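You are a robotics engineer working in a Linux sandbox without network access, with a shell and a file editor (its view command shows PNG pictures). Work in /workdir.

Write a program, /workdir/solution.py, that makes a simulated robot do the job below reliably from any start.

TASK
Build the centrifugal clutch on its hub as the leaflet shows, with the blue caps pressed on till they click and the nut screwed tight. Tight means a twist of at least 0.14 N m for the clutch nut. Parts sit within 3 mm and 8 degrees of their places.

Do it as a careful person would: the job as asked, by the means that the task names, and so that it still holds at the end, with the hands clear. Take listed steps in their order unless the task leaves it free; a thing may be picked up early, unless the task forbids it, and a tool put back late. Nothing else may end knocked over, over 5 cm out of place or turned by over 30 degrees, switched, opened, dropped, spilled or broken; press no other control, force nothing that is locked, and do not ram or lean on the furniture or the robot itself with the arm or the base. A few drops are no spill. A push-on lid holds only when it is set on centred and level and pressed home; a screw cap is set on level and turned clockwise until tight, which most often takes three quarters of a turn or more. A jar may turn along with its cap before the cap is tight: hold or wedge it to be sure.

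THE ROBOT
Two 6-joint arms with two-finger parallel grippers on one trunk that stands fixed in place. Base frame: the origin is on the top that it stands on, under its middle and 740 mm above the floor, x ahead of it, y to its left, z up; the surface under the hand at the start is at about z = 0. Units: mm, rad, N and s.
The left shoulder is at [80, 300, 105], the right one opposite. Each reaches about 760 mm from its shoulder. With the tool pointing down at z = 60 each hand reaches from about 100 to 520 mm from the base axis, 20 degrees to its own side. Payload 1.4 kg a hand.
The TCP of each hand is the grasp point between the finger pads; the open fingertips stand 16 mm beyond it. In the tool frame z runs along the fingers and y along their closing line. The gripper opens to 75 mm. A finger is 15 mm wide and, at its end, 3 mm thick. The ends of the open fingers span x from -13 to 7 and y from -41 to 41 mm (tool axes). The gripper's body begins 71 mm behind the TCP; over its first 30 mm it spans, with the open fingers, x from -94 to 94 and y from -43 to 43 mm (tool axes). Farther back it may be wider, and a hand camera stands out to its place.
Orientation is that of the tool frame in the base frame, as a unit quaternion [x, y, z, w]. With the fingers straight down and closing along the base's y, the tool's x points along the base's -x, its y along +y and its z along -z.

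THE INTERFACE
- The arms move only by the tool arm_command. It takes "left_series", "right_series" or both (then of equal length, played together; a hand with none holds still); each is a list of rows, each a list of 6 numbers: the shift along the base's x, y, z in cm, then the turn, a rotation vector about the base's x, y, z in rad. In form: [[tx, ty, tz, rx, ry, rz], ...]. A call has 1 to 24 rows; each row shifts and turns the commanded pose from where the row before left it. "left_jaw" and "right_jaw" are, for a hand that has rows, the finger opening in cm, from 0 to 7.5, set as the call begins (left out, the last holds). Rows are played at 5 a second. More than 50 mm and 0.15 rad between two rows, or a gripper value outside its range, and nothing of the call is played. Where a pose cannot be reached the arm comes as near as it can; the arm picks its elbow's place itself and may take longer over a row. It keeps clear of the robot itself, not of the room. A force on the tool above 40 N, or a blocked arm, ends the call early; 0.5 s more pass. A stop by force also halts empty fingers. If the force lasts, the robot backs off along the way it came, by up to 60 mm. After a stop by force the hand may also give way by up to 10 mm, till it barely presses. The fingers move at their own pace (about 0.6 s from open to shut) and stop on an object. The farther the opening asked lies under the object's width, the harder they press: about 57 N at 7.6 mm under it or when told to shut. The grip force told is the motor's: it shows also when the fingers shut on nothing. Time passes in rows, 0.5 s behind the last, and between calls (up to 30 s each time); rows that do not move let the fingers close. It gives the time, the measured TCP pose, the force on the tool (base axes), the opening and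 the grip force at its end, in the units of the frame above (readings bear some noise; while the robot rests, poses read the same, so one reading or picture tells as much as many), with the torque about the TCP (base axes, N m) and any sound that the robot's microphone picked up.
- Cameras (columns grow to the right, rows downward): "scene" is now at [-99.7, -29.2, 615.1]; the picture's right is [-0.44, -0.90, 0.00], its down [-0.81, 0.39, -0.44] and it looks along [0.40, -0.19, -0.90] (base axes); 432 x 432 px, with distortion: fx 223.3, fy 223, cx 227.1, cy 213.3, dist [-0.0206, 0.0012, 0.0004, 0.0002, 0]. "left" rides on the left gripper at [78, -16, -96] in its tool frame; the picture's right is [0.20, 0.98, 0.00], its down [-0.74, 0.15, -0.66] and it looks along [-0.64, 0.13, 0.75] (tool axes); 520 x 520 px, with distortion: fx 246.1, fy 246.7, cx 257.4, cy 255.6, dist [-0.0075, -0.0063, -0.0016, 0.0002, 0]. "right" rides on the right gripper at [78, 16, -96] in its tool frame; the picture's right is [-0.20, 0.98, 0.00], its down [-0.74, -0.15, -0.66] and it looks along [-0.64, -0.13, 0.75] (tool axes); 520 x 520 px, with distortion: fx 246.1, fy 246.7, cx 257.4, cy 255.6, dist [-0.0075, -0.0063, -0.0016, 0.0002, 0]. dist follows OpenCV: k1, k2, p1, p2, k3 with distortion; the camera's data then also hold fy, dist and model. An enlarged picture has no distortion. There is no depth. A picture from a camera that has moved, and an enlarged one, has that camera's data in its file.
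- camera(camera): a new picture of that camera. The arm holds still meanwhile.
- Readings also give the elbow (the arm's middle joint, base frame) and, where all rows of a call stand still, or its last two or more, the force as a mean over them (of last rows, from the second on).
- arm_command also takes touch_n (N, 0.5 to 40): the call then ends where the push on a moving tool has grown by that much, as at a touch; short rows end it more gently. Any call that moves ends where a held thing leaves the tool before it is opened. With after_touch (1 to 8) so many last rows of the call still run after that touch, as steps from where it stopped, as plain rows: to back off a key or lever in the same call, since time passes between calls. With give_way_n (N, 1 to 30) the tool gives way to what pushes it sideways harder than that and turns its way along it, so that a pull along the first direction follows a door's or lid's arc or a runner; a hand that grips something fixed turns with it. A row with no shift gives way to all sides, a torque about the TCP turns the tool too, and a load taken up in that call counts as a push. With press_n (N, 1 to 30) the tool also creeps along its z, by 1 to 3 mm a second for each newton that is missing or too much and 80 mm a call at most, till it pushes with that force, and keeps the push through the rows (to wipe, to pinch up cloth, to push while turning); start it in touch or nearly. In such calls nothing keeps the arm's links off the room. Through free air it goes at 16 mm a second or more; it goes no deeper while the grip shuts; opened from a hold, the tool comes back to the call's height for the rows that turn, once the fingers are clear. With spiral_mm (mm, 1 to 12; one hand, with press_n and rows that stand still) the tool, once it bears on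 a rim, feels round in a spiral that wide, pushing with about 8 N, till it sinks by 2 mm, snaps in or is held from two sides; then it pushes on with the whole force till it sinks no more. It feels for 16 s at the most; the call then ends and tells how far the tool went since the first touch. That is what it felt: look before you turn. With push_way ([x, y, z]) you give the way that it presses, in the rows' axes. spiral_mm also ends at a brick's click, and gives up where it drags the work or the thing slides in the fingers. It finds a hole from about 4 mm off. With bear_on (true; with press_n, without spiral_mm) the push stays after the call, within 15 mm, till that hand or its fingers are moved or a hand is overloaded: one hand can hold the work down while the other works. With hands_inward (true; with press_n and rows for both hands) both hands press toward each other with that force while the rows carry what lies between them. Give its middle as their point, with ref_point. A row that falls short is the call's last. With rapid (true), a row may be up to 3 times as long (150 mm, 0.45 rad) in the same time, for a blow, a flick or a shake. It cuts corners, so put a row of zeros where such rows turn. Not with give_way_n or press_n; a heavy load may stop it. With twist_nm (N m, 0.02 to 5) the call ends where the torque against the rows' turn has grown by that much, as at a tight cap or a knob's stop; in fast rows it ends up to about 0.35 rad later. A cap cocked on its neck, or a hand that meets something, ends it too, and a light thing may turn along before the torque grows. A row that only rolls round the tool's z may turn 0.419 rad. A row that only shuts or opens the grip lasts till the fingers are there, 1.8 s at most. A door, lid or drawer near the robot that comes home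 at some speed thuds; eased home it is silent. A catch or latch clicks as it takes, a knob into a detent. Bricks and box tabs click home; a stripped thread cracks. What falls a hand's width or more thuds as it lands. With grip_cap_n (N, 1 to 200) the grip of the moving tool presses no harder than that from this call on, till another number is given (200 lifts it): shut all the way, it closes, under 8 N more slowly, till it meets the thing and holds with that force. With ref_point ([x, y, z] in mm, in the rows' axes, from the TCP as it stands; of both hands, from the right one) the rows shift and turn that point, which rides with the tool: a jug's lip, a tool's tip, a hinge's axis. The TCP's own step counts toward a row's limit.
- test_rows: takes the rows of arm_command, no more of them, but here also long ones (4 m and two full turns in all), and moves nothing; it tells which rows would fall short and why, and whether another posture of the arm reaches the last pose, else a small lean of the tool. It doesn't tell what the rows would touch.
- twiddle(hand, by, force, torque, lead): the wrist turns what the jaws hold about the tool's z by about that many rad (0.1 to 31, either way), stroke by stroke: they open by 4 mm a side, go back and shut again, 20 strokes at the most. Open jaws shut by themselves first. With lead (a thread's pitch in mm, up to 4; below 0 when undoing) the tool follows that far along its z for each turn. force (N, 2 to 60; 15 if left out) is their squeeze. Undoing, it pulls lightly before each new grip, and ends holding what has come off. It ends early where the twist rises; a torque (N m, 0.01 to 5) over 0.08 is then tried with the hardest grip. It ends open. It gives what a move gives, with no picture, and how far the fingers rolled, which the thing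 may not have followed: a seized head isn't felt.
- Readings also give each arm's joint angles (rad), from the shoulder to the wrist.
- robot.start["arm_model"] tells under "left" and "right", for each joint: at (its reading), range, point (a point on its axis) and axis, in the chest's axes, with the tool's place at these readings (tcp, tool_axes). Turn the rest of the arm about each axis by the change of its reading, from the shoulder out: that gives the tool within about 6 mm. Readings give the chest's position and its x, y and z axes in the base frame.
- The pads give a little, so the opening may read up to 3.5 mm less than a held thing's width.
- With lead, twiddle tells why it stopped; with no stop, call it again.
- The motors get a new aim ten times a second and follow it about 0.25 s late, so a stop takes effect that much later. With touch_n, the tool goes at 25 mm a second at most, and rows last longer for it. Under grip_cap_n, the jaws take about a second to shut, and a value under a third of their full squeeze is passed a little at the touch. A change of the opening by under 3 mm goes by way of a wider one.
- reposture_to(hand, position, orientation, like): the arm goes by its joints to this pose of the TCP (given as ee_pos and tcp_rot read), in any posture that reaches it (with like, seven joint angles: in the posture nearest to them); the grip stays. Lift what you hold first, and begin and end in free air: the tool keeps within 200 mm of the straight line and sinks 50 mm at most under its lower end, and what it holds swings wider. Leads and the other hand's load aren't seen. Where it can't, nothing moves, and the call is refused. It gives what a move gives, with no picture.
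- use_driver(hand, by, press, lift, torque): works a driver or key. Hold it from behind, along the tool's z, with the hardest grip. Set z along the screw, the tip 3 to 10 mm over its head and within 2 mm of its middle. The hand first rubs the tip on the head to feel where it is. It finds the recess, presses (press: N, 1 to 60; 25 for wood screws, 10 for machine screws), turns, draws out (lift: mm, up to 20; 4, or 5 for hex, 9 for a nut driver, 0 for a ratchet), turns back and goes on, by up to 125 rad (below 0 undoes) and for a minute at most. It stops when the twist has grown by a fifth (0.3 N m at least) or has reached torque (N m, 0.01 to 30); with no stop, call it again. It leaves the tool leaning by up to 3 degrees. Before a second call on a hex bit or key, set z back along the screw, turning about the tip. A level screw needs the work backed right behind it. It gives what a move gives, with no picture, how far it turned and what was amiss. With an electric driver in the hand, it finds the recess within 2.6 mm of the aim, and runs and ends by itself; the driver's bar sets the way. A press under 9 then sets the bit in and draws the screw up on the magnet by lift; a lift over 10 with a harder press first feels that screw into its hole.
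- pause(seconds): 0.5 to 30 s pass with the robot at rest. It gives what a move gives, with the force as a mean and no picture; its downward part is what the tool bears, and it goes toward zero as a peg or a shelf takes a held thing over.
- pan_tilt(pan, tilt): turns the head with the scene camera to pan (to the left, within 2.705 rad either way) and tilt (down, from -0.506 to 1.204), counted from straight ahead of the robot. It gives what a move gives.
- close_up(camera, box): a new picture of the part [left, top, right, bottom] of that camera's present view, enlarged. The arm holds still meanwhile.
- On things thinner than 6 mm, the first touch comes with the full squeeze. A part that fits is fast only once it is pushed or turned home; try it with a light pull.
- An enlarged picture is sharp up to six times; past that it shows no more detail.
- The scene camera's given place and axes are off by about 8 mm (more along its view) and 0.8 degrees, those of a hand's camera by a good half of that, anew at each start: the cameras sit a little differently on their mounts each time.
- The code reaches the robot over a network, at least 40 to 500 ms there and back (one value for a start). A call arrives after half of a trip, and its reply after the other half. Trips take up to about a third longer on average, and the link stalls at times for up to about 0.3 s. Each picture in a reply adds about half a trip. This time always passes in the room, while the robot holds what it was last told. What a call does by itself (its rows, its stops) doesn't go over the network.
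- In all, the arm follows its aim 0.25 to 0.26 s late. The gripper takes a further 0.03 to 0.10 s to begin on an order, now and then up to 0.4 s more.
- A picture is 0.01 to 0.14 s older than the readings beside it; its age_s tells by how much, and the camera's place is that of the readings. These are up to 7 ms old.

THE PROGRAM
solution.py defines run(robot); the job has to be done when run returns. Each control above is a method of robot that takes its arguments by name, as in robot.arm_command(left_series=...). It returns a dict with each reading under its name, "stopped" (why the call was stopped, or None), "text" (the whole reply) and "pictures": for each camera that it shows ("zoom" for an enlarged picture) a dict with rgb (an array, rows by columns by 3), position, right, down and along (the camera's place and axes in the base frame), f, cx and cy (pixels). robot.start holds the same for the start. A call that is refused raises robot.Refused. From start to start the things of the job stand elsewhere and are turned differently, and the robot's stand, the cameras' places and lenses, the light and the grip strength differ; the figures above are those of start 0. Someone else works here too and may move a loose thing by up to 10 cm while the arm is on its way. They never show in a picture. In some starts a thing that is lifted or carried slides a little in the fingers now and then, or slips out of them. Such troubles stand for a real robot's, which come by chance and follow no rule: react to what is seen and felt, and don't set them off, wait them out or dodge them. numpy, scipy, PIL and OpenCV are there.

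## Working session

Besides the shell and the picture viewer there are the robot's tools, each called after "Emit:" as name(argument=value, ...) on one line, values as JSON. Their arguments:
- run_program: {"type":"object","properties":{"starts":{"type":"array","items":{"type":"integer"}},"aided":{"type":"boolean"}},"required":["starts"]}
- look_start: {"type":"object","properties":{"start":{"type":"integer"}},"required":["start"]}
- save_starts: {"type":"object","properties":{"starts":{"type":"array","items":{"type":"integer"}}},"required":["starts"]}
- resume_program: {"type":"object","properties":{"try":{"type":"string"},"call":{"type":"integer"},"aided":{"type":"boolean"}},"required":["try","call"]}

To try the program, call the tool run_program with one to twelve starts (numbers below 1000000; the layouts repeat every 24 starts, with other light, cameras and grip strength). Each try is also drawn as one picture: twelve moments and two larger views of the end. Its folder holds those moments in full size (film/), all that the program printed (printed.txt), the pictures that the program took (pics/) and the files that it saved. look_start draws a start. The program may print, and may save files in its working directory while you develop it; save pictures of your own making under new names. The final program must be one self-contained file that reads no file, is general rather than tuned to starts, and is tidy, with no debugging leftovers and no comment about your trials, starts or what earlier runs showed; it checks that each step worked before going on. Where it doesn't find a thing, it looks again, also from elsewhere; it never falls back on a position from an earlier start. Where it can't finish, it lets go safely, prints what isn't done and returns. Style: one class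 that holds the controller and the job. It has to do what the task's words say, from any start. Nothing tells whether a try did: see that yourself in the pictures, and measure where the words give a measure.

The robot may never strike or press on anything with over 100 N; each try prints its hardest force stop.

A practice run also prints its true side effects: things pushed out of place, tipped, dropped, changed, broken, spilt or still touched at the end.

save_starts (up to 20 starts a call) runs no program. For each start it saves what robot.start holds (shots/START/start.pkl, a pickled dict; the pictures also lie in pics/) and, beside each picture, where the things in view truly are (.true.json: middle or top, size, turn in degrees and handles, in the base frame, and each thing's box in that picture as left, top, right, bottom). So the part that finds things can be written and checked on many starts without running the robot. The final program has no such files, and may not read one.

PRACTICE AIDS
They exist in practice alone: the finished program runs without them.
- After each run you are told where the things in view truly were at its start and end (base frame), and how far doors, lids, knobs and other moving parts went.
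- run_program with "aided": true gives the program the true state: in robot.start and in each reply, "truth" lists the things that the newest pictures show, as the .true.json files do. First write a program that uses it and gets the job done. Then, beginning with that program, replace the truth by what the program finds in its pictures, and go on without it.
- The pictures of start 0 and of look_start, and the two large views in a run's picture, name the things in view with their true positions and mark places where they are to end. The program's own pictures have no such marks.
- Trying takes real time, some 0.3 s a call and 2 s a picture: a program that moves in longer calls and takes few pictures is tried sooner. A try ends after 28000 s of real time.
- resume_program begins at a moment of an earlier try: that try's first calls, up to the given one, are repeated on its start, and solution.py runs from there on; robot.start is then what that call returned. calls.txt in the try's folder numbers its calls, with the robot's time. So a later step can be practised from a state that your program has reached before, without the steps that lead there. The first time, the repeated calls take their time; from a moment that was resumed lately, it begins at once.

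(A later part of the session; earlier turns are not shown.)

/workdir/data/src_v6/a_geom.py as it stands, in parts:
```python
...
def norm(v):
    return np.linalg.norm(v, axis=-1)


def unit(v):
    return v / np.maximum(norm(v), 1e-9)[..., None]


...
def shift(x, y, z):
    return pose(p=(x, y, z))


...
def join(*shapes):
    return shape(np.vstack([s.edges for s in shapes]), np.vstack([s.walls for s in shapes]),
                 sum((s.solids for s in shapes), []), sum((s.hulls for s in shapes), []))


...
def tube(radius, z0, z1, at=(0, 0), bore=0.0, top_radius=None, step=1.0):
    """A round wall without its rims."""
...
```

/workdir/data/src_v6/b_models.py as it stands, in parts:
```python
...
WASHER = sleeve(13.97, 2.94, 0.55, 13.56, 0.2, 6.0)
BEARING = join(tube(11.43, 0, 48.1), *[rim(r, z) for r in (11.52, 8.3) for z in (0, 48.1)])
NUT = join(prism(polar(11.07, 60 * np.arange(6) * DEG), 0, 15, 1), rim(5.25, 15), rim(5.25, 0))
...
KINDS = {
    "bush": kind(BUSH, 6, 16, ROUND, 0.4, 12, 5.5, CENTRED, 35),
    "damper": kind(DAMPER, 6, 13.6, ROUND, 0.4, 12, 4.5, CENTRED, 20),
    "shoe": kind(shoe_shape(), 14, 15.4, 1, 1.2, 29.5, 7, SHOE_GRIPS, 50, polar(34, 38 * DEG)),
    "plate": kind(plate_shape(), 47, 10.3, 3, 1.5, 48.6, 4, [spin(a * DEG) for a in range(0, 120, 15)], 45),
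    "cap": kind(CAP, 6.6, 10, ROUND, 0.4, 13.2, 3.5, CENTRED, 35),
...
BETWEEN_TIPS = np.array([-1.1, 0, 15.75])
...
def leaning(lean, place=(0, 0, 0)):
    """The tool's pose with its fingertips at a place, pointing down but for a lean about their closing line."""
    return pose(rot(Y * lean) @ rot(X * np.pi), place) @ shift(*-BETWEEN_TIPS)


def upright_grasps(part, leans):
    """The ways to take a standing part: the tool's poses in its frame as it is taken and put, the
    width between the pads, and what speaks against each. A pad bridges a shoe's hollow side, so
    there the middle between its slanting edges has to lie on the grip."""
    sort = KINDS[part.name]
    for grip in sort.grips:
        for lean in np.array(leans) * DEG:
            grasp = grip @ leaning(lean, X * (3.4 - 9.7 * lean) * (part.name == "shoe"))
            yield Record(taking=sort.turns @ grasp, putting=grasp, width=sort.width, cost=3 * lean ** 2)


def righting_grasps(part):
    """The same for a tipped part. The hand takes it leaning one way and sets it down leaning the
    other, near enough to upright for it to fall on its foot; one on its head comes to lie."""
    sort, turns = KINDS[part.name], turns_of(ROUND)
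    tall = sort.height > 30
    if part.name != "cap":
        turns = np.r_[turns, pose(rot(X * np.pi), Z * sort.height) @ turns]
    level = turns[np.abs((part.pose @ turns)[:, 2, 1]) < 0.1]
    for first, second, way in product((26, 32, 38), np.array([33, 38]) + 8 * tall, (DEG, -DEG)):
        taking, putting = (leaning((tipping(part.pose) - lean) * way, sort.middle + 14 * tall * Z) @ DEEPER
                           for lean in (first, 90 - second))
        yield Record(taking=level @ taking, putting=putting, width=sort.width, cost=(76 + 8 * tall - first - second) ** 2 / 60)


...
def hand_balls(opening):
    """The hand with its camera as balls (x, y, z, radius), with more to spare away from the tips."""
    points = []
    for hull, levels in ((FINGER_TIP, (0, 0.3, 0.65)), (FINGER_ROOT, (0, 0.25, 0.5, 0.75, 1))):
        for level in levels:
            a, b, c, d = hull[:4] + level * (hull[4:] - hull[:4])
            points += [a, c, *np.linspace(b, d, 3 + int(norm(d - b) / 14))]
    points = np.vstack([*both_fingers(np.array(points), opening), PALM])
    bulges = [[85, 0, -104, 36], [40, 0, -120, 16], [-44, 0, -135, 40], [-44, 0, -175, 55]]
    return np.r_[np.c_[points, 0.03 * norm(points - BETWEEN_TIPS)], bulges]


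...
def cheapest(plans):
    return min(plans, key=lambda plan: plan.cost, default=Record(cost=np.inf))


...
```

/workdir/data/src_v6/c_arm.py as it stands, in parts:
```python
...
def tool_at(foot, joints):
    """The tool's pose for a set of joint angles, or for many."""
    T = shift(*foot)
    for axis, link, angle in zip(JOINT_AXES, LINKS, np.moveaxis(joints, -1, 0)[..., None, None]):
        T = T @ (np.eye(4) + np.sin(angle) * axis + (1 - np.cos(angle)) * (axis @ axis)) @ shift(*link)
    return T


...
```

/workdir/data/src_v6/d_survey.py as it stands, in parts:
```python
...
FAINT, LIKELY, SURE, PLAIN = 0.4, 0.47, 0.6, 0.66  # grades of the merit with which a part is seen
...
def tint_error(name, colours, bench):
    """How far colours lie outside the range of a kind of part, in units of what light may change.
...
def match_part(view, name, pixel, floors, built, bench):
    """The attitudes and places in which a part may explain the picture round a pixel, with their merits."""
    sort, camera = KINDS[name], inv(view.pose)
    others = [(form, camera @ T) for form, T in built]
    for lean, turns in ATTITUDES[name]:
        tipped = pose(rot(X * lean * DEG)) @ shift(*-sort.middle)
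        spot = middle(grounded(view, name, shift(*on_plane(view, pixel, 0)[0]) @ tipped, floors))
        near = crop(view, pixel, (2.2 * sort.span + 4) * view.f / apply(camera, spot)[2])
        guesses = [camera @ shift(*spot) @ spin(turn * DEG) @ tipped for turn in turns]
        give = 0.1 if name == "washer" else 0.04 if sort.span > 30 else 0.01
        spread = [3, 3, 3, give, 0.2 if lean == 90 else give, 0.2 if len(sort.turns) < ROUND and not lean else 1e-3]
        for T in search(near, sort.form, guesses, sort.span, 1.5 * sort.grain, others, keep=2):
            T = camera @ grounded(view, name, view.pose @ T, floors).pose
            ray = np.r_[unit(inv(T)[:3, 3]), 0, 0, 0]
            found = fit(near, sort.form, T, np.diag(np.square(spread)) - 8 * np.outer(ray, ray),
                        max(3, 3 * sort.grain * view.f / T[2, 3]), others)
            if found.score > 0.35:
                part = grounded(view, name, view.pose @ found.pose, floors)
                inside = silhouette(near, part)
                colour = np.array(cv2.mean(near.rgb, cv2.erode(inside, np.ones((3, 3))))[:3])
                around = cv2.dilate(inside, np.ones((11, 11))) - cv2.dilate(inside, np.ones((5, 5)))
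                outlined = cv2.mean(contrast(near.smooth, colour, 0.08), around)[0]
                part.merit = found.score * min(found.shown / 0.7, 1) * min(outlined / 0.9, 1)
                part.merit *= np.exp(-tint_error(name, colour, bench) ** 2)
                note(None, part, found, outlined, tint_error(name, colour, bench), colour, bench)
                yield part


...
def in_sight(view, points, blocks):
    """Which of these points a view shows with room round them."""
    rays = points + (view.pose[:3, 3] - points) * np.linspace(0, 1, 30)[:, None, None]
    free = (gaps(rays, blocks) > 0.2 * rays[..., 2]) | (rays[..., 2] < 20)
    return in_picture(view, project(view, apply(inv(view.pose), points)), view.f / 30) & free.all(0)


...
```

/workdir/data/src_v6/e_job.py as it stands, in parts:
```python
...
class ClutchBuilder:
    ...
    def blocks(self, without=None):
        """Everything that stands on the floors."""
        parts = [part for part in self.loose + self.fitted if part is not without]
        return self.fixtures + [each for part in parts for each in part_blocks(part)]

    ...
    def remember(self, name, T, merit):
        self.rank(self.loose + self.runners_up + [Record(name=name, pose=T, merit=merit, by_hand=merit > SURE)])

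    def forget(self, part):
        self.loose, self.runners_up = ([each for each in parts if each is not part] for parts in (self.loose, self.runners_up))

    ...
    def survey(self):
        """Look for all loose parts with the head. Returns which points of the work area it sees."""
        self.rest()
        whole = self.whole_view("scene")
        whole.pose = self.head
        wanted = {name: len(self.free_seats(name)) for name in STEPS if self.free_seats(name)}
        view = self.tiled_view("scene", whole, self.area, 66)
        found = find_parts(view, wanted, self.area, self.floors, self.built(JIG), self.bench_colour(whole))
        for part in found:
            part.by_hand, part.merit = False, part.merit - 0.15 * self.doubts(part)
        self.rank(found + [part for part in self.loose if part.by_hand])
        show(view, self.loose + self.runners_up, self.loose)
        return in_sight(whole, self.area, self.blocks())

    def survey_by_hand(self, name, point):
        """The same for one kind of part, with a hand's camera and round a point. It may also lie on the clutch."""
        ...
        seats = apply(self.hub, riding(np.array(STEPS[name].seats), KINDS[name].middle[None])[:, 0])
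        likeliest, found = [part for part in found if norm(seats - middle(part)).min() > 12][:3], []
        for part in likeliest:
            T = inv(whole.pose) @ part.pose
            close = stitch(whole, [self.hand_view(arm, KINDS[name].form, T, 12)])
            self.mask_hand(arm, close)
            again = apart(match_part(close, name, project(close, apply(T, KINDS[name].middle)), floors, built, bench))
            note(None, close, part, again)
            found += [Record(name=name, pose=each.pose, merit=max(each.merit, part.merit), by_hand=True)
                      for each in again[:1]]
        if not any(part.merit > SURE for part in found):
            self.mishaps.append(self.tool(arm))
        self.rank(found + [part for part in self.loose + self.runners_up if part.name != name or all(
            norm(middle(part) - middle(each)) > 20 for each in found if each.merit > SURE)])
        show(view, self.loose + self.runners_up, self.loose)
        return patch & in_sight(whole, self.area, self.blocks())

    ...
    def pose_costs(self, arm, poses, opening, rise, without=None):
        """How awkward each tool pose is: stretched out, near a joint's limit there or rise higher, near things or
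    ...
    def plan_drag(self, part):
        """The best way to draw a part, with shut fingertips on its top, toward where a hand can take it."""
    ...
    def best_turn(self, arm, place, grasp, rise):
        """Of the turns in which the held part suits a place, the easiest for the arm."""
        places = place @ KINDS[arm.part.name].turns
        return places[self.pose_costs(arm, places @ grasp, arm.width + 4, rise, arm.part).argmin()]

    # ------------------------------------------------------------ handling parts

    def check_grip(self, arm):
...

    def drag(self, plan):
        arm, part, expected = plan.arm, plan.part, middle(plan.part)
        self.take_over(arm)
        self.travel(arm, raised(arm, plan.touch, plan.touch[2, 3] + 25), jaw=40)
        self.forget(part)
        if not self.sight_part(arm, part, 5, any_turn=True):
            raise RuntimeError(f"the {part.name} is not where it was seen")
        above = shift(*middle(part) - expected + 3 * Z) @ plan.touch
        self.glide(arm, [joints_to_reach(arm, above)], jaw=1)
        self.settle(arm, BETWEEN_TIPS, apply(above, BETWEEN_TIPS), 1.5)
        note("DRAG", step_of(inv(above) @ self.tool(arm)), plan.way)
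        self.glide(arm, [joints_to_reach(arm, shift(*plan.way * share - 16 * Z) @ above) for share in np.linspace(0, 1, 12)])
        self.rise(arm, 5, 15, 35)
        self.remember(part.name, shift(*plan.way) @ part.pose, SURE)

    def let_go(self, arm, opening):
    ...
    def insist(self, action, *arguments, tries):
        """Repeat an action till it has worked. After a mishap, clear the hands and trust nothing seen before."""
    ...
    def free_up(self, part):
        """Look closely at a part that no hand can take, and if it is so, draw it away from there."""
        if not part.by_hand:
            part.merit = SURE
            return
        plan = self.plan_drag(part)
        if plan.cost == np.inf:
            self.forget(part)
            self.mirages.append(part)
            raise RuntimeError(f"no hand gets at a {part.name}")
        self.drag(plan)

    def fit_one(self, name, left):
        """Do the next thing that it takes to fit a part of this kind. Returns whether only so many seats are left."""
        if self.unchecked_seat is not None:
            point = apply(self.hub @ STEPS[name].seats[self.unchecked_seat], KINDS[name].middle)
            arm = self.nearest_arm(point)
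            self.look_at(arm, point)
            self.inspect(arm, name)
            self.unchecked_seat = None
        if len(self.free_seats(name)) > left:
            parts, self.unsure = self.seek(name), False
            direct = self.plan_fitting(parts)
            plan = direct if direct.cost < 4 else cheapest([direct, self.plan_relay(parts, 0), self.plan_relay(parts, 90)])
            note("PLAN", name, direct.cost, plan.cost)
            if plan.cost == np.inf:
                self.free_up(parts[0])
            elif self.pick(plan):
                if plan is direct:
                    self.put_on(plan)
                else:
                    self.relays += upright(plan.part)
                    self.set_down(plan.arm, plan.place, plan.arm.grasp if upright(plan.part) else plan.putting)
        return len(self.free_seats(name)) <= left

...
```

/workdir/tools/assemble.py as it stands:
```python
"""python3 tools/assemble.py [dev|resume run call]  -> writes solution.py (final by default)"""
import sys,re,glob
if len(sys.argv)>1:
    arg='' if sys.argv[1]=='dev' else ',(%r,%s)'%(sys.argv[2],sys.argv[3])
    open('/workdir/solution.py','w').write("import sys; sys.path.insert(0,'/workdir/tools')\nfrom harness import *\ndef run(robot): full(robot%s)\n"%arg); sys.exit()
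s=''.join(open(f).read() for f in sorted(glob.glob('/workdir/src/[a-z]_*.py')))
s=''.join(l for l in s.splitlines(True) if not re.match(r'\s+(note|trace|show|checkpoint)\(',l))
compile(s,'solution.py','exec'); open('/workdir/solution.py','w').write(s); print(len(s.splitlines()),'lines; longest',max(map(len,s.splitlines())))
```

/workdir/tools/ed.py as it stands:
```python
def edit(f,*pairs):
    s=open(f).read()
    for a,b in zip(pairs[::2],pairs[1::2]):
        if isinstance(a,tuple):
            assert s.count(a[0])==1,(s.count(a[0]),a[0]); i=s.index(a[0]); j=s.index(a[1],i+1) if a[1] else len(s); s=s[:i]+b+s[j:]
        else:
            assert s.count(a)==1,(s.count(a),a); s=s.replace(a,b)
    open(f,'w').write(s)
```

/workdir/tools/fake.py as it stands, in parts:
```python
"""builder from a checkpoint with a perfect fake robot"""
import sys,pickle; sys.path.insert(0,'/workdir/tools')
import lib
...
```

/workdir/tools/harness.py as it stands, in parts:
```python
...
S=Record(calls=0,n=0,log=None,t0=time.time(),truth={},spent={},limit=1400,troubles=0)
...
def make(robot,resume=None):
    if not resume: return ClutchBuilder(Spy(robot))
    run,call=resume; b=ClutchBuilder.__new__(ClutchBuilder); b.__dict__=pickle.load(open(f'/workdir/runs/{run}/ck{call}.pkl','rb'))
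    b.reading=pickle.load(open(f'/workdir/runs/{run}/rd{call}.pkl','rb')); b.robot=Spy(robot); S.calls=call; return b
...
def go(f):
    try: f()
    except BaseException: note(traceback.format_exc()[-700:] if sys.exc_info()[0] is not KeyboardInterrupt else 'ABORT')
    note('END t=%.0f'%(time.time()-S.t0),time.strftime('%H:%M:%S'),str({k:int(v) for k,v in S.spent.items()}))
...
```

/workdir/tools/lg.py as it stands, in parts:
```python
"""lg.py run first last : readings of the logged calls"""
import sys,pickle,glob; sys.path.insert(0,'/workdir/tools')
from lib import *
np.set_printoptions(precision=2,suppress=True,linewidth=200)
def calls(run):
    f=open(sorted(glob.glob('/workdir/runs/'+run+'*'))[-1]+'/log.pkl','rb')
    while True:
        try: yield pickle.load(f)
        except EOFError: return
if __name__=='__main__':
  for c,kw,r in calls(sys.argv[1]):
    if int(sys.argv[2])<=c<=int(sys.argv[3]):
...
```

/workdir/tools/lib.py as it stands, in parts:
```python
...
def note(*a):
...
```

View /workdir/view/m.png

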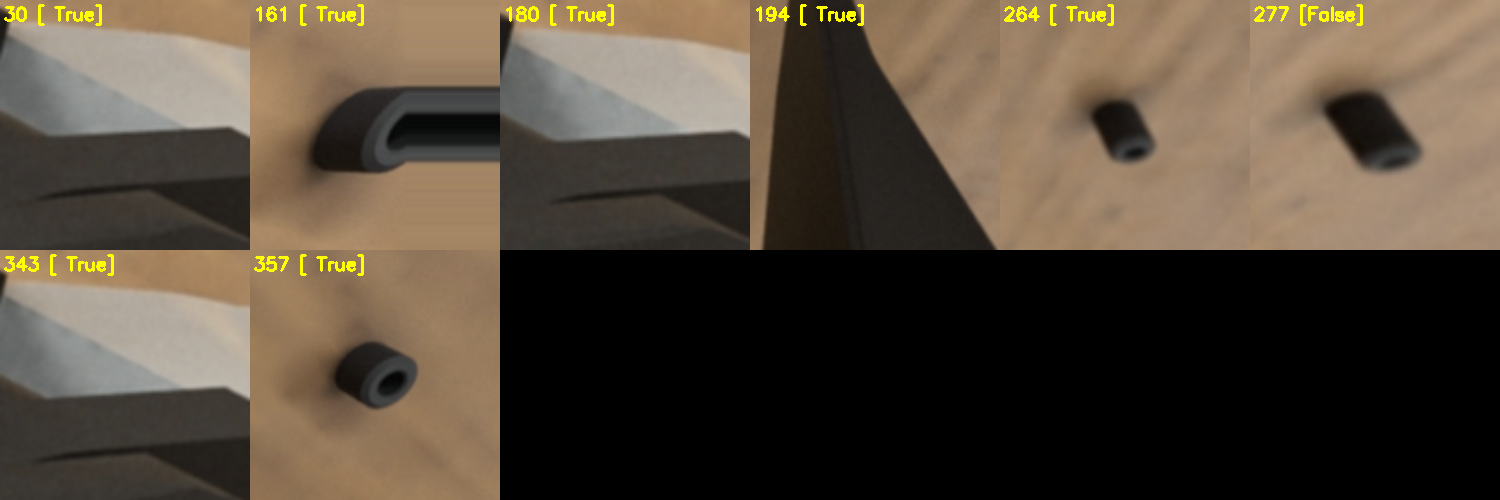

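```bash
cd /workdir && cat > /tmp/ed1.py <<'E'
import sys; sys.path.insert(0,'/workdir/tools')
from ed import edit
edit('src/b_models.py',
'BEARING = join(tube(11.43, 0, 48.1), *[rim(r, z) for r in (11.52, 8.3) for z in (0, 48.1)])',
'''BEARING = join(tube(11.43, 0, 48.1), *[rim(r, z) for r in (11.52, 8.3) for z in (0, 48.1)],
               *[rim(11.4, z) for z in (4.2, 21.9, 26.2, 43.9)])''',
('    width between the pads, and what speaks against each. A pad','def righting_grasps'),
'''    width between the pads, and what speaks against each. A pad bridges a shoe's hollow side, the
    more so as it leans, and there the middle between its slanting edges has to lie on the grip."""
    sort, hollow = KINDS[part.name], part.name == "shoe"
    for grip, lean in product(sort.grips, np.array(leans) * DEG):
        grasp, width = grip @ leaning(lean, hollow * (3.4 - 9.7 * lean) * X), sort.width + hollow * max(8 * lean, 0)
        yield Record(taking=sort.turns @ grasp, putting=grasp, width=width, cost=3 * lean ** 2)


''',
'''    return np.r_[np.c_[points, 0.03 * norm(points - BETWEEN_TIPS)], bulges]''',
'''    heels = [[x, side * (opening / 2 + 9), z, 11] for side in (-1, 1) for x, z in ((-84, -61), (-64, -51))]
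    return np.r_[np.c_[points, 0.03 * norm(points - BETWEEN_TIPS)], bulges, heels]''')
edit('src/d_survey.py',
'''                part.merit *= np.exp(-tint_error(name, colour, bench) ** 2)
''','''                part.merit *= max(np.exp(-tint_error(name, colour, bench) ** 2), 0.85 * large)
''',
'''    """The attitudes and places in which a part may explain the picture round a pixel, with their merits."""
    sort, camera = KINDS[name], inv(view.pose)
''','''    """The attitudes and places in which a part may explain the picture round a pixel, with their merits.
    A large part is known by its shape even where its colour is off."""
    sort, camera, large = KINDS[name], inv(view.pose), KINDS[name].span > 30
''',
'0.04 if sort.span > 30 else 0.01','0.04 if large else 0.01')
edit('src/e_job.py',
'''        return in_sight(whole, self.area, self.blocks())

''','''        joints = np.array([[tool_at(arm.foot, REST[:count])[:3, 3] for arm in self.arms] for count in range(1, 7)])
        limbs, eye = np.linspace(joints[:-1], joints[1:], 8).reshape(-1, 1, 3), self.head[:3, 3]
        return in_sight(whole, self.area, self.blocks()) & (norm(np.cross(limbs - eye, unit(self.area - eye))) > 55).all(0)

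''',
'''            found += [Record(name=name, pose=each.pose, merit=max(each.merit, part.merit), by_hand=True)
                      for each in again[:1]]
''','''            if again:
                T = again[0].pose if again[0].merit > part.merit - 0.2 else part.pose
                found.append(Record(name=name, pose=T, merit=max(again[0].merit, part.merit), by_hand=True))
''',
'''        places = place @ KINDS[arm.part.name].turns
        return places[self.pose_costs(arm, places @ grasp, arm.width + 4, rise, arm.part).argmin()]
''','''        places = place @ KINDS[arm.part.name].turns
        costs = [self.pose_costs(arm, shift(0, 0, short) @ places @ grasp, arm.width + 4, rise - short, arm.part) + short
                 for short in (0, 4, 10)]
        return places[np.min(costs, 0).argmin()]
''',
'''        self.remember(part.name, shift(*plan.way) @ part.pose, SURE)
''','''        part.pose = shift(*plan.way) @ part.pose
        self.remember(part.name, part.pose, SURE)
        self.unsure = True
''',
('''        """Look closely at a part that no hand can take, and if it is so''','    def fit_one'),
'''        """Draw a part that no hand can take away from there, or else have a closer look at it."""
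        plan = self.plan_drag(part) if part.by_hand or part.merit > PLAIN else cheapest([])
        if plan.cost < np.inf:
            self.drag(plan)
        elif not part.by_hand:
            part.merit = SURE
        else:
            self.forget(part)
            self.mirages.append(part)
            raise RuntimeError(f"no hand gets at a {part.name}")

''')
E
python3 /tmp/ed1.py && cat tools/plantest.py | head -40 && time python3 tools/plantest.py 2>&1 | tail -30
```

```text
from offline import *
import time,multiprocessing
cv2.setNumThreads(1)
lib.note=lambda *a:None
def job(s):
    t0=time.time(); b=builder(s%24)
    hub,off,parts,leaf=pickle.load(open('data/found%d.pkl'%s,'rb'))
    b.area=None; b.hub=hub; b.floors,b.fixtures=jig_blocks(hub); sc=scenery_blocks(leaf,hub); b.fixtures+=sc; b.area=work_area(hub,sc)
    tr=b.loose; b.loose=[]
    for t in tr:
        c=[p for p in parts if p.name==t.name and norm((middle(p)-middle(t)-off)[:2])<10]
        t.pose=shift(*off[:2],0)@t.pose
        b.loose.append(c[0] if c else t)
    o=['%d hub %d,%d stroke %d/%d:'%(s,*hub[:2,3],*[len(b.stroke(a)) for a in b.arms])]
    for name,step in STEPS.items():
        while b.free_seats(name):
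            ps=[p for p in b.loose if p.name==name]
            d=b.plan_fitting(ps); plan=d if d.cost<4 else cheapest([d,b.plan_relay(ps,0),b.plan_relay(ps,90)])
            if plan.cost==np.inf:
                o.append('%s NONE'%name); plan=Record(part=ps[0],index=0,place=hub@step.seats[b.free_seats(name)[0]]); d=plan
            elif plan is not d:
                o.append('%s%s relay %s %.1f<%.1f'%(name,'%d>%d'%(tipping(plan.part.pose),tipping(plan.place)),plan.arm.side[0],plan.cost,d.cost)); b.relays+=upright(plan.part); plan.part.pose=plan.place; continue
            else: o.append(plan.arm.side[0] if d.cost<4 else '%s %s %.1f'%(name,plan.arm.side[0],d.cost))
            b.relays=0; b.loose=[p for p in b.loose if p is not plan.part]; b.fitted.append(Record(name=name,pose=plan.place,seat=b.free_seats(name)[plan.index]))
    print(' '.join(o),'%.0fs'%(time.time()-t0),flush=True)
if __name__=='__main__': multiprocessing.Pool(2).map(job,[int(a) for a in sys.argv[1:]] or [s for s in range(24) if s!=4],1)
0 hub 312,-136 stroke 0/44: r l r r r r r r shoe r 5.1 r r r r r r washer0>0 relay l 5.2<6.5 r r 11s
1 hub 317,73 stroke 44/0: l l l l l l l shoe l 4.2 shoe r 4.6 r l l l bearing l 4.2 r l l 19s
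2 hub 267,-82 stroke 19/44: l l bush90>0 relay l 2.6<inf r r r r l r shoe r 5.0 r r l r r r l r 14s
3 hub 304,169 stroke 44/0: l l l l l damper l 5.8 l l l l l l l l r l l 6s
5 hub 295,-24 stroke 44/44: l l bush0>0 relay l 4.3<5.1 r r l r l l l r r l l r r l nut0>0 relay l 2.4<inf r 6s
6 hub 307,-132 stroke 0/45: r l l r r r r r shoe r 4.2 r r l cap0>0 relay l 2.6<4.1 r bearing r 4.8 r r r 10s
7 hub 307,-73 stroke 0/44: l bush90>0 relay r 2.7<inf r bush90>0 relay l 6.4<inf r l r l l r shoe r 4.3 r r r r bearing l 5.2 r r nut0>0 relay l 5.9<inf r 18s
8 hub 324,-78 stroke 0/44: r r r l l damper0>0 relay r 4.2<4.4 r r r shoe0>0 relay r 5.7<inf shoe l 4.1 r r l r r r r nut0>0 relay l 2.4<inf r 15s
10 hub 310,-136 stroke 0/45: r r r r r r r shoe r 4.2 shoe r 4.2 r r r cap90>0 relay l 3.6<inf r r r r r 18s
11 hub 294,68 stroke 44/14: l r l l l l l l l r l l l l r l l 5s
9 hub 302,79 stroke 44/0: l l l l l damper90>90 relay l 6.7<inf damper90>0 relay r 3.1<inf l l r shoe l 4.7 r l l cap180>90 relay r 7.0<inf cap90>0 relay l 3.6<inf l l r l l 26s
13 hub 315,-75 stroke 0/44: r r l r r r r shoe r 4.1 shoe r 4.2 r l l l r r washer l 5.5 r 16s
12 hub 310,70 stroke 44/0: l l bush90>0 relay l 5.2<inf r l l l l l shoe r 5.0 l l l cap180>90 relay l 7.2<inf cap90>0 relay r 3.4<inf r l r l l 21s
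14 hub 271,313 stroke 45/0: l l l l l l l l shoe l 5.6 l l l l l l l l 9s
15 hub 313,-27 stroke 41/44: r l l l r l l r shoe0>0 relay r 5.7<inf shoe l 4.0 r r l r r r l r 16s
16 hub 314,-146 stroke 0/44: r r l r r l r shoe r 4.7 shoe r 5.1 r r l cap0>0 relay l 2.8<5.5 r r r r r 17s
17 hub 319,-134 stroke 0/44: r l l r r damper90>0 relay r 3.2<inf r r r shoe r 4.2 r r l r r r r r 14s
18 hub 305,151 stroke 44/0: l l l l l l l l shoe l 4.0 l l l l l l l l 11s
20 hub 315,-33 stroke 37/44: r l l r l l l r shoe l 4.5 r r l r bearing r 4.3 r r r 11s
19 hub 313,-42 stroke 31/44: l l bush90>0 relay l 2.9<inf r l r damper90>90 relay l 6.6<inf damper90>0 relay l 3.3<inf r l r shoe r 4.2 r r l l r r l r 24s
21 hub 321,-122 stroke 0/45: r r r r r r r r shoe r 4.3 r r l r bearing0>0 relay l 5.1<7.1 r r r nut0>0 relay l 2.5<inf r 12s
22 hub 319,-128 stroke 0/44: r r r r l l r shoe r 4.5 shoe0>0 relay r 7.3<inf shoe r 4.2 r r r r r r r r 20s
23 hub 314,-131 stroke 0/45: r l l r r damper90>0 relay r 4.7<inf r r r shoe0>0 relay l 12.4<inf shoe r 4.2 r r r r bearing0>0 relay l 5.0<7.1 r r r nut0>0 relay l 2.4<inf r 18s
real	2m49.308s
user	5m33.403s
sys	0m0.129s
```

```bash
cd /workdir && python3 - <<'E'
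import sys; sys.path.insert(0,'/workdir/tools')
from ed import edit
edit('src/e_job.py','''        part.pose = shift(*plan.way) @ part.pose
        self.remember(part.name, part.pose, SURE)
''','',
'''    def drag(self, plan):
''','''    def drag(self, plan):
        """Draw a part along the bench. Where it ends up has to be seen afresh."""
''')
E
cat > solution.py <<'E'
import sys; sys.path.insert(0,'/workdir/tools')
from harness import *
def run(robot):
    b=make(robot,('048_start148',12)); S.limit=220
    def stop(plan): raise KeyboardInterrupt
    b.put_on=stop
    go(lambda: b.insist(b.fit_one,'nut',0,tries=12))
E
```

```text
(no output)
```

Emit:
resume_program(try="048_start148", call=12)

```text
start 148: the program ran to its end; ended at 167 s after 126 calls; force stops 0; side effects: cl nut is still touched; picture: runs/051_start148/film.png
truly, at the start (base frame, mm): bronze pivot bush middle [244.0, -540.0, 8.0], turned 84.0 degrees; rubber damper middle [533.0, -561.0, 16.0], turned 14.0 degrees; clutch shoe middle [412.0, -479.0, 8.0], turned -98.0 degrees; rubber damper middle [330.0, -599.0, 7.0], turned -86.0 degrees; clutch shoe middle [527.0, -364.0, 8.0], turned 177.0 degrees; bronze pivot bush middle [453.0, -560.0, 17.0], turned 60.0 degrees; rubber damper middle [257.0, -418.0, 15.0], turned 164.0 degrees; clutch shoe middle [311.0, -233.0, 8.0], turned -28.0 degrees; side plate middle [341.0, -41.0, 6.0], turned -81.0 degrees; needle bearing middle [631.0, -353.0, 24.0], turned -59.0 degrees; sprocket drum middle [-46.0, -181.0, 24.0], turned -67.0 degrees; thrust washer middle [500.0, -506.0, 11.0], turned 107.0 degrees; blue retaining cap middle [261.0, -498.0, 5.0], turned 52.0 degrees; blue retaining cap middle [143.0,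 -465.0, 5.0], turned 27.0 degrees; blue retaining cap middle [177.0, -399.0, 5.0], turned -47.0 degrees; clutch nut middle [725.0, -522.0, 8.0], turned 8.0 degrees
truly, at the end (base frame, mm): clutch shoe middle [412.0, -479.0, 8.0], turned -98.0 degrees; clutch shoe middle [311.0, -233.0, 8.0], turned -28.0 degrees; side plate middle [341.0, -41.0, 6.0], turned -81.0 degrees; needle bearing middle [631.0, -353.0, 24.0], turned -59.0 degrees; sprocket drum middle [-46.0, -181.0, 24.0], turned -67.0 degrees; clutch nut middle [223.0, -125.0, 20.0], turned -29.0 degrees; copper head gasket middle [-83.0, 72.0, 18.0], turned 135.0 degrees; thick head washer middle [-133.0, -1.0, 19.0], turned 135.0 degrees; cylinder head middle [-212.0, -64.0, 12.0], turned 135.0 degrees
```

```bash
cd /workdir && cat runs/051_start148/trace.txt | grep -v "every row" | cut -c1-200
```

```text
29 SURVEY 17 
29 PLAN nut inf inf
30 lag [-0.2 2.1 -2.1 0.2 -0.9 -0.4]
31 sight 20.1 0.90 1.00 [3.5 9.5 1.7 1.4 -0.3 -0.4]
32 lag [-2.3 2.6 -2.9 -0.5 0.5 -0.1]
33 sight 8.7 0.91 0.88 [1.2 2.7 8.5 -1.3 -1.1 1.9]
34 DRAG [-0.6 -0.0 -0.1 0.2 0.2 0.3] [-65.0 37.5 0.0]
38 lag [-0.5 -7.9 5.4 0.9 -0.1 -0.2]
39 lag [-3.3 0.4 3.3 -0.5 0.1 0.5]
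56 SURVEY 17 
56 PLAN nut inf inf
57 lag [-2.1 -3.3 -1.8 0.2 -0.2 -0.1]
58 sight 6.5 0.91 1.00 [-1.5 1.6 3.2 -0.7 -0.4 -0.8]
61 DRAG [0.4 -0.7 -0.9 0.1 0.3 -0.2] [-65.0 37.5 0.0]
65 lag [4.1 6.9 3.4 -0.6 0.5 -0.2]
66 lag [-4.2 -0.4 3.0 0.3 -0.2 0.1]
83 SURVEY 17 
83 PLAN nut inf inf
84 lag [-0.0 4.0 -5.0 -0.0 -0.2 -0.4]
85 sight 6.0 0.94 0.96 [-1.4 1.7 2.6 -0.7 -0.6 2.1]
89 DRAG [-0.7 0.1 -0.2 -0.8 -0.3 -0.0] [-65.0 37.5 0.0]
93 lag [1.4 -7.9 5.8 0.8 0.3 0.4]
94 lag [-4.6 -2.9 2.0 -0.7 -0.2 -0.1]
111 SURVEY 17 bush 0.65T ~bush 0.59T
111 PLAN nut inf 3.39
112 lag [-1.2 4.5 -2.7 -0.3 -0.6 0.1]
113 sight 5.6 0.91 1.00 [-0.3 0.8 1.7 -0.3 -0.3 0.9]
115 sight 2.4 0.86 1.00 [-0.2 0.6 0.3 -0.0 -0.1 -0.0]
119 pick nut [-0.7 -0.9 -0.4 0.5 0.3 -0.0]
120 grip 18.30 42.10
122 load 0.86 0.69 [1.9 0.1 -2.1 0.7 -0.1 0.2]
124 lag [5.0 -2.3 0.5 0.5 0.8 0.1]
125 SETDOWN 0.37 5.16 [-0.5 0.0 -0.8] [-2.1 -0.8 8.8]
128 lag [-0.4 -1.3 2.0 0.3 -0.0 -0.2]
128 PLAN nut 0.23 0.23
129 lag [-1.0 -0.3 -0.8 -0.3 -0.2 0.5]
130 sight 6.3 0.90 1.00 [0.6 0.8 3.4 1.3 0.4 -0.2]
132 sight 3.1 0.88 1.00 [0.0 0.2 -0.3 -0.1 0.0 0.2]
135 pick nut [0.3 0.2 0.4 -0.0 -0.1 -0.5]
136 grip 18.30 43.10
138 load 0.88 0.58 [-0.4 0.0 1.6 -0.1 -0.2 0.3]
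138 ABORT
138 END t=200 02:21:22 {'camera': 4, 'close_up': 48, 'arm_command': 97}
```

```bash
cd /workdir && python3 tools/lg.py 051_start148 34 39;  python3 tools/lg.py 051_start148 61 66; python3 tools/lg.py 051_start148 89 94; python3 - <<'E'
import cv2,numpy as np
ims=[cv2.imread('/workdir/runs/051_start148/t%04d.jpg'%c)[0:380,450:950] for c in (29,56,83,111)]
cv2.imwrite('/workdir/view/m.png',cv2.resize(np.hstack(ims),None,fx=.75,fy=.75))
E
```

```text
34 r 3 [  0.6   4.9 -17.2] 0.1 -> [713.2, -521.6, 39.1] [-0.4   1.06  0.96  0.22  1.52  1.72] [0.4, 0.4, 0.8] [-0.02, -0.02, -0.02] 0.0
35 r 14 [-64.8  37.2 -16.3]  -> [657.8, -489.4, 36.1] [-0.39  0.79  1.54 -0.14  1.53  1.74] [2.5, -0.8, 1.0] [-0.04, -0.06, 0.04] 0.0
36 r 5 [ 9.1 -5.2 48.2]  -> [657.9, -489.2, 62.5] [-0.39  0.74  1.49 -0.03  1.53  1.75] [-0.5, -0.4, -1.2] [-0.01, -0.03, 0.01] 0.0
37 r 1 [ 0.5  1.  -8.6]  -> [658.1, -488.5, 62.0] [-0.38  0.74  1.49 -0.03  1.53  1.75] [-2.5, 0.2, -0.3] [0.0, -0.05, 0.03] 0.0
38 r 5 [-0.2 -0.1 29.5]  -> [657.8, -488.2, 82.5] [-0.38  0.71  1.44  0.07  1.54  1.75] [0.7, 0.1, -1.5] [0.0, -0.03, 0.02] 0.0
39 r 19 [-318.4  187.7  441.4]  -> [341.9, -300.1, 527.8] [-0.01 -0.58  1.52  0.41  1.55  0.01] [1.1, -1.4, 3.0] [0.05, 0.1, -0.01] 0.0
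61 r 1 [-0.3  0.7 -3.1]  -> [661.2, -494.6, 37.6] [-0.23  0.92  1.06  0.37  1.66 -0.96] [0.1, -0.6, 1.3] [-0.01, 0.02, 0.03] 0.0
62 r 14 [-66.7  36.7 -16.8]  -> [600.4, -459.7, 22.1] [-0.19  0.66  1.61  0.06  1.68 -0.93] [2.9, -1.0, 0.0] [0.01, -0.03, -0.02] 0.0
63 r 5 [ 3.1 -3.7 36.8]  -> [596.8, -460.3, 50.4] [-0.19  0.61  1.56  0.17  1.68 -0.93] [-0.4, 0.4, -0.7] [-0.01, -0.01, 0.05] 0.0
64 r 1 [-3.2  0.2 -6.7]  -> [594.0, -458.2, 45.5] [-0.19  0.61  1.58  0.16  1.68 -0.93] [-4.8, 1.0, -0.8] [0.01, -0.07, 0.08] 0.0
65 r 5 [-3.2  1.3 25.1]  -> [590.6, -458.0, 67.4] [-0.19  0.57  1.54  0.25  1.68 -0.93] [0.1, 0.3, -0.7] [0.0, -0.03, -0.04] 0.0
66 r 16 [-251.2  157.7  456.5]  -> [341.4, -300.7, 528.7] [ 0.01 -0.58  1.52  0.41  1.59 -0.  ] [0.1, -0.7, -2.3] [-0.03, -0.05, 0.0] 0.0
89 r 1 [-1.1  0.8 -0.8]  -> [669.3, -512.1, 36.9] [-0.48  1.    1.03  0.26  1.2   1.08] [3.5, -1.6, 1.8] [0.02, 0.03, 0.0] 0.0
90 r 14 [-61.1  37.1 -15.7]  -> [615.3, -480.9, 33.3] [-0.48  0.73  1.57 -0.07  1.2   1.09] [2.3, -2.1, 1.3] [-0.04, 0.0, -0.02] 0.0
91 r 5 [10.4 -7.4 48.2]  -> [614.7, -481.9, 57.4] [-0.48  0.7   1.52  0.03  1.2   1.09] [-0.7, 0.2, -0.1] [-0.03, -0.05, 0.0] 0.0
92 r 1 [ -0.2  -0.3 -10.9]  -> [615.0, -482.8, 55.4] [-0.48  0.7   1.52  0.03  1.2   1.09] [-6.4, 3.6, -0.1] [-0.04, -0.08, 0.02] 0.0
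93 r 5 [ 0.5  0.2 28. ]  -> [615.2, -481.9, 75.5] [-0.48  0.68  1.47  0.12  1.2   1.1 ] [-0.3, 1.0, -0.1] [0.01, -0.02, 0.0] 0.0
94 r 17 [-275.8  181.7  448.4]  -> [340.4, -303.1, 528.8] [-0.04 -0.58  1.52  0.41  1.52  0.01] [0.6, -0.7, 0.3] [0.0, -0.04, 0.02] 0.0
```

View /workdir/view/m.png

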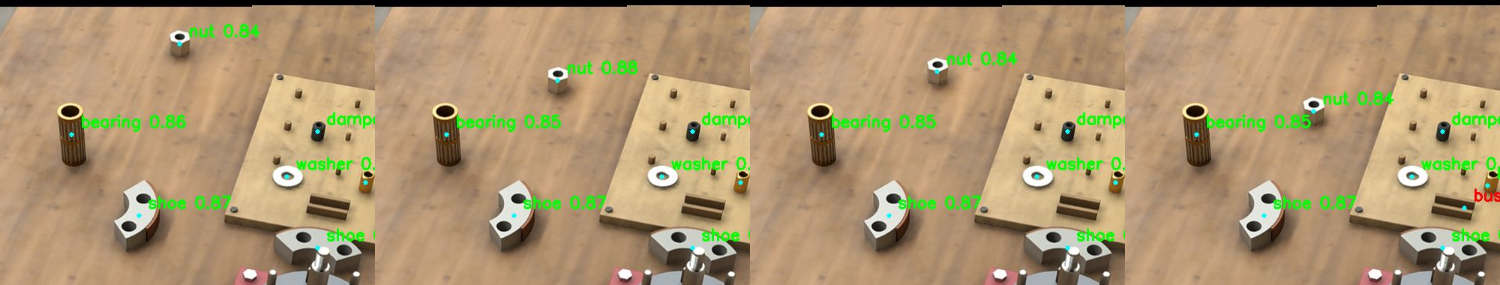

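```bash
cd /workdir; sed -n 1,94p src/a_geom.py; python3 tools/assemble.py; awk 'length>120{print FILENAME":"FNR": "length}' solution.py | wc -l;  awk 'length>110' solution.py | wc -l; grep -n -v -E '^\s+(note|trace|show|checkpoint)\(' src/*.py | awk -F: '{l=$0; sub(/^[^:]*:[^:]*:/,"",l); if(length(l)>120) print}'; python3 -m pyflakes solution.py 2>&1 | head -3
```

```text
"""Build a centrifugal clutch on its hub with a two-armed robot.

The arms are soft and their readings are a few millimetres and degrees off, so
every grasp and every fit is steered by the hand's own camera: edge models of
the hub, the parts and the fingertips are fitted to enlarged pictures.
Lengths are in mm, angles in rad, and a pose is a 4 x 4 matrix.
"""
from itertools import islice, product
from types import SimpleNamespace as Record

import cv2
import numpy as np
from scipy.spatial import ConvexHull
from scipy.spatial.distance import cdist
from scipy.spatial.transform import Rotation

DEG = np.pi / 180
X, Y, Z = np.eye(3)


# ---------------------------------------------------------------- poses

def norm(v):
    return np.linalg.norm(v, axis=-1)


def unit(v):
    return v / np.maximum(norm(v), 1e-9)[..., None]


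def rot(vector):
    """The rotation matrix of a rotation vector."""
    return cv2.Rodrigues(np.asarray(vector, float))[0]


def rotvec(R):
    return Rotation.from_matrix(R[:3, :3]).as_rotvec()


def pose(R=None, p=(0, 0, 0)):
    T = np.eye(4)
    if R is not None:
        T[:3, :3] = R[:3, :3]
    T[:3, 3] = p
    return T


def shift(x, y, z):
    return pose(p=(x, y, z))


def spin(angle):
    return pose(rot(Z * angle))


def inv(T):
    return pose(T[:3, :3].T, -T[:3, :3].T @ T[:3, 3])


def apply(T, points):
    return np.asarray(points, float) @ T[:3, :3].T + T[:3, 3]


def nudge(step):
    """The pose of a small step: a shift and a rotation vector."""
    return pose(rot(step[3:]), step[:3])


def step_of(T):
    return np.r_[T[:3, 3], rotvec(T)]


def swing(a, b):
    """The shortest rotation that takes direction a to direction b."""
    axis = np.cross(a, b)
    if norm(axis) < 1e-9:
        axis = np.cross(a, [0.6, 0.8, 0]) * 1e-8
    return rot(axis / norm(axis) * np.arctan2(norm(axis), np.dot(a, b)))


def angle_between(a, b):
    return np.arctan2(norm(np.cross(a, b)), np.dot(a, b))


def heading(v):
    return np.arctan2(v[1], v[0])


def wrap(angle, period=2 * np.pi):
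    return (angle + period / 2) % period - period / 2


def polar(radius, angle):
    return np.stack([radius * np.cos(angle), radius * np.sin(angle)], -1)
1871 lines; longest 134
22
85
src/b_models.py:161:        yield Record(taking=level @ taking, putting=putting, width=sort.width, cost=(76 + 8 * tall - first - second) ** 2 / 60)
src/b_models.py:233:        if norm(np.clip([x, y, min(top, high[2])], low, high) - [x, y, min(top, high[2])]) > radius + length + width + 40:
src/b_models.py:276:    slabs = [block(apply(base, [x, y, 0]), top, 0, half, heading(base[:, 0])) for x, y, *half, top in (BASE, BOARD, RAILS)]
src/d_survey.py:48:        total += cv2.warpAffine(np.float32(layers), np.c_[np.eye(2), -tile.lens[:2, 2] - low * tile.f / f] * f / tile.f, size)
src/d_survey.py:79:    found = search_for(JIG, level, [side + turn for side in range(0, 360, 90) for turn in (-1, 0, 1)], (-20, -10, 0, 10, 20), 15)
src/e_job.py:224:            found = best(fit(view, form, found.pose @ spin(turn), leeway, 2 * grain * view.f / guess[2, 3], others) for turn in turns)
src/e_job.py:383:        self.loose, self.runners_up = ([each for each in parts if each is not part] for parts in (self.loose, self.runners_up))
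src/e_job.py:403:        return in_sight(whole, self.area, self.blocks()) & (norm(np.cross(limbs - eye, unit(self.area - eye))) > 55).all(0)
src/e_job.py:481:                            + sum(2 * np.exp(-(norm((poses - T)[:, :2, 3]) / 25) ** 2 - (norm((poses - T)[:, :3, 0]) / 0.5) ** 2)
src/e_job.py:494:                    yield Record(cost=grasp.cost + taking.min() + putting[index], arm=arm, part=part, index=index, place=place,
src/e_job.py:531:                onward = min(cheapest(self.plan(arm, there, stands, 15)).cost, 20) + norm(middle(there) - stands[0][:3, 3]) / 50
src/e_job.py:533:                plans.append(Record(cost=onward + costs.min(), arm=arm, part=part, touch=touches[costs.argmin()], way=way))
src/e_job.py:562:        costs = [self.pose_costs(arm, shift(0, 0, short) @ places @ grasp, arm.width + 4, rise - short, arm.part) + short
src/e_job.py:582:        self.travel(arm, raised(arm, planned, planned[2, 3] + above + 28), jaw=wide if self.opening(arm) > wide else None)
src/e_job.py:587:        room = min(clearance(target, hand_balls(wide), self.blocks(part)), clearance(target, hand_balls(wide), self.floors[1:]) - 1)
src/e_job.py:630:        self.glide(arm, [joints_to_reach(arm, shift(*plan.way * share - 16 * Z) @ above) for share in np.linspace(0, 1, 12)])
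src/e_job.py:651:        self.slide(arm, (height - beyond - apply(true_tool(arm, joints_for(arm.foot, arm.aim), arm.error), point)[2]) * Z, 5)
src/e_job.py:668:            self.glide(arm, [joints_to_reach(arm, raised(arm, T, z)) for z in np.linspace(self.tool(arm)[2, 3], T[2, 3], 3)])
src/e_job.py:791:        self.glide(arm, [joints_to_reach(arm, raised(arm, stroke[0] @ arm.grasp, nut.pose[2, 3] + up)) for up in (36, 28, 21)])
src/e_job.py:869:            plan = direct if direct.cost < 4 else cheapest([direct, self.plan_relay(parts, 0), self.plan_relay(parts, 90)])
src/e_job.py:895:                    return undone + [f"{each}: {len(self.free_seats(each))} not fitted" for each in STEPS if self.free_seats(each)]
src/e_job.py:896:                if name == "cap" and not (self.insist(self.press_cap, self.fitted[-1], tries=3) or self.fitted[-1].clicked):
python3.13: No module named pyflakes
```

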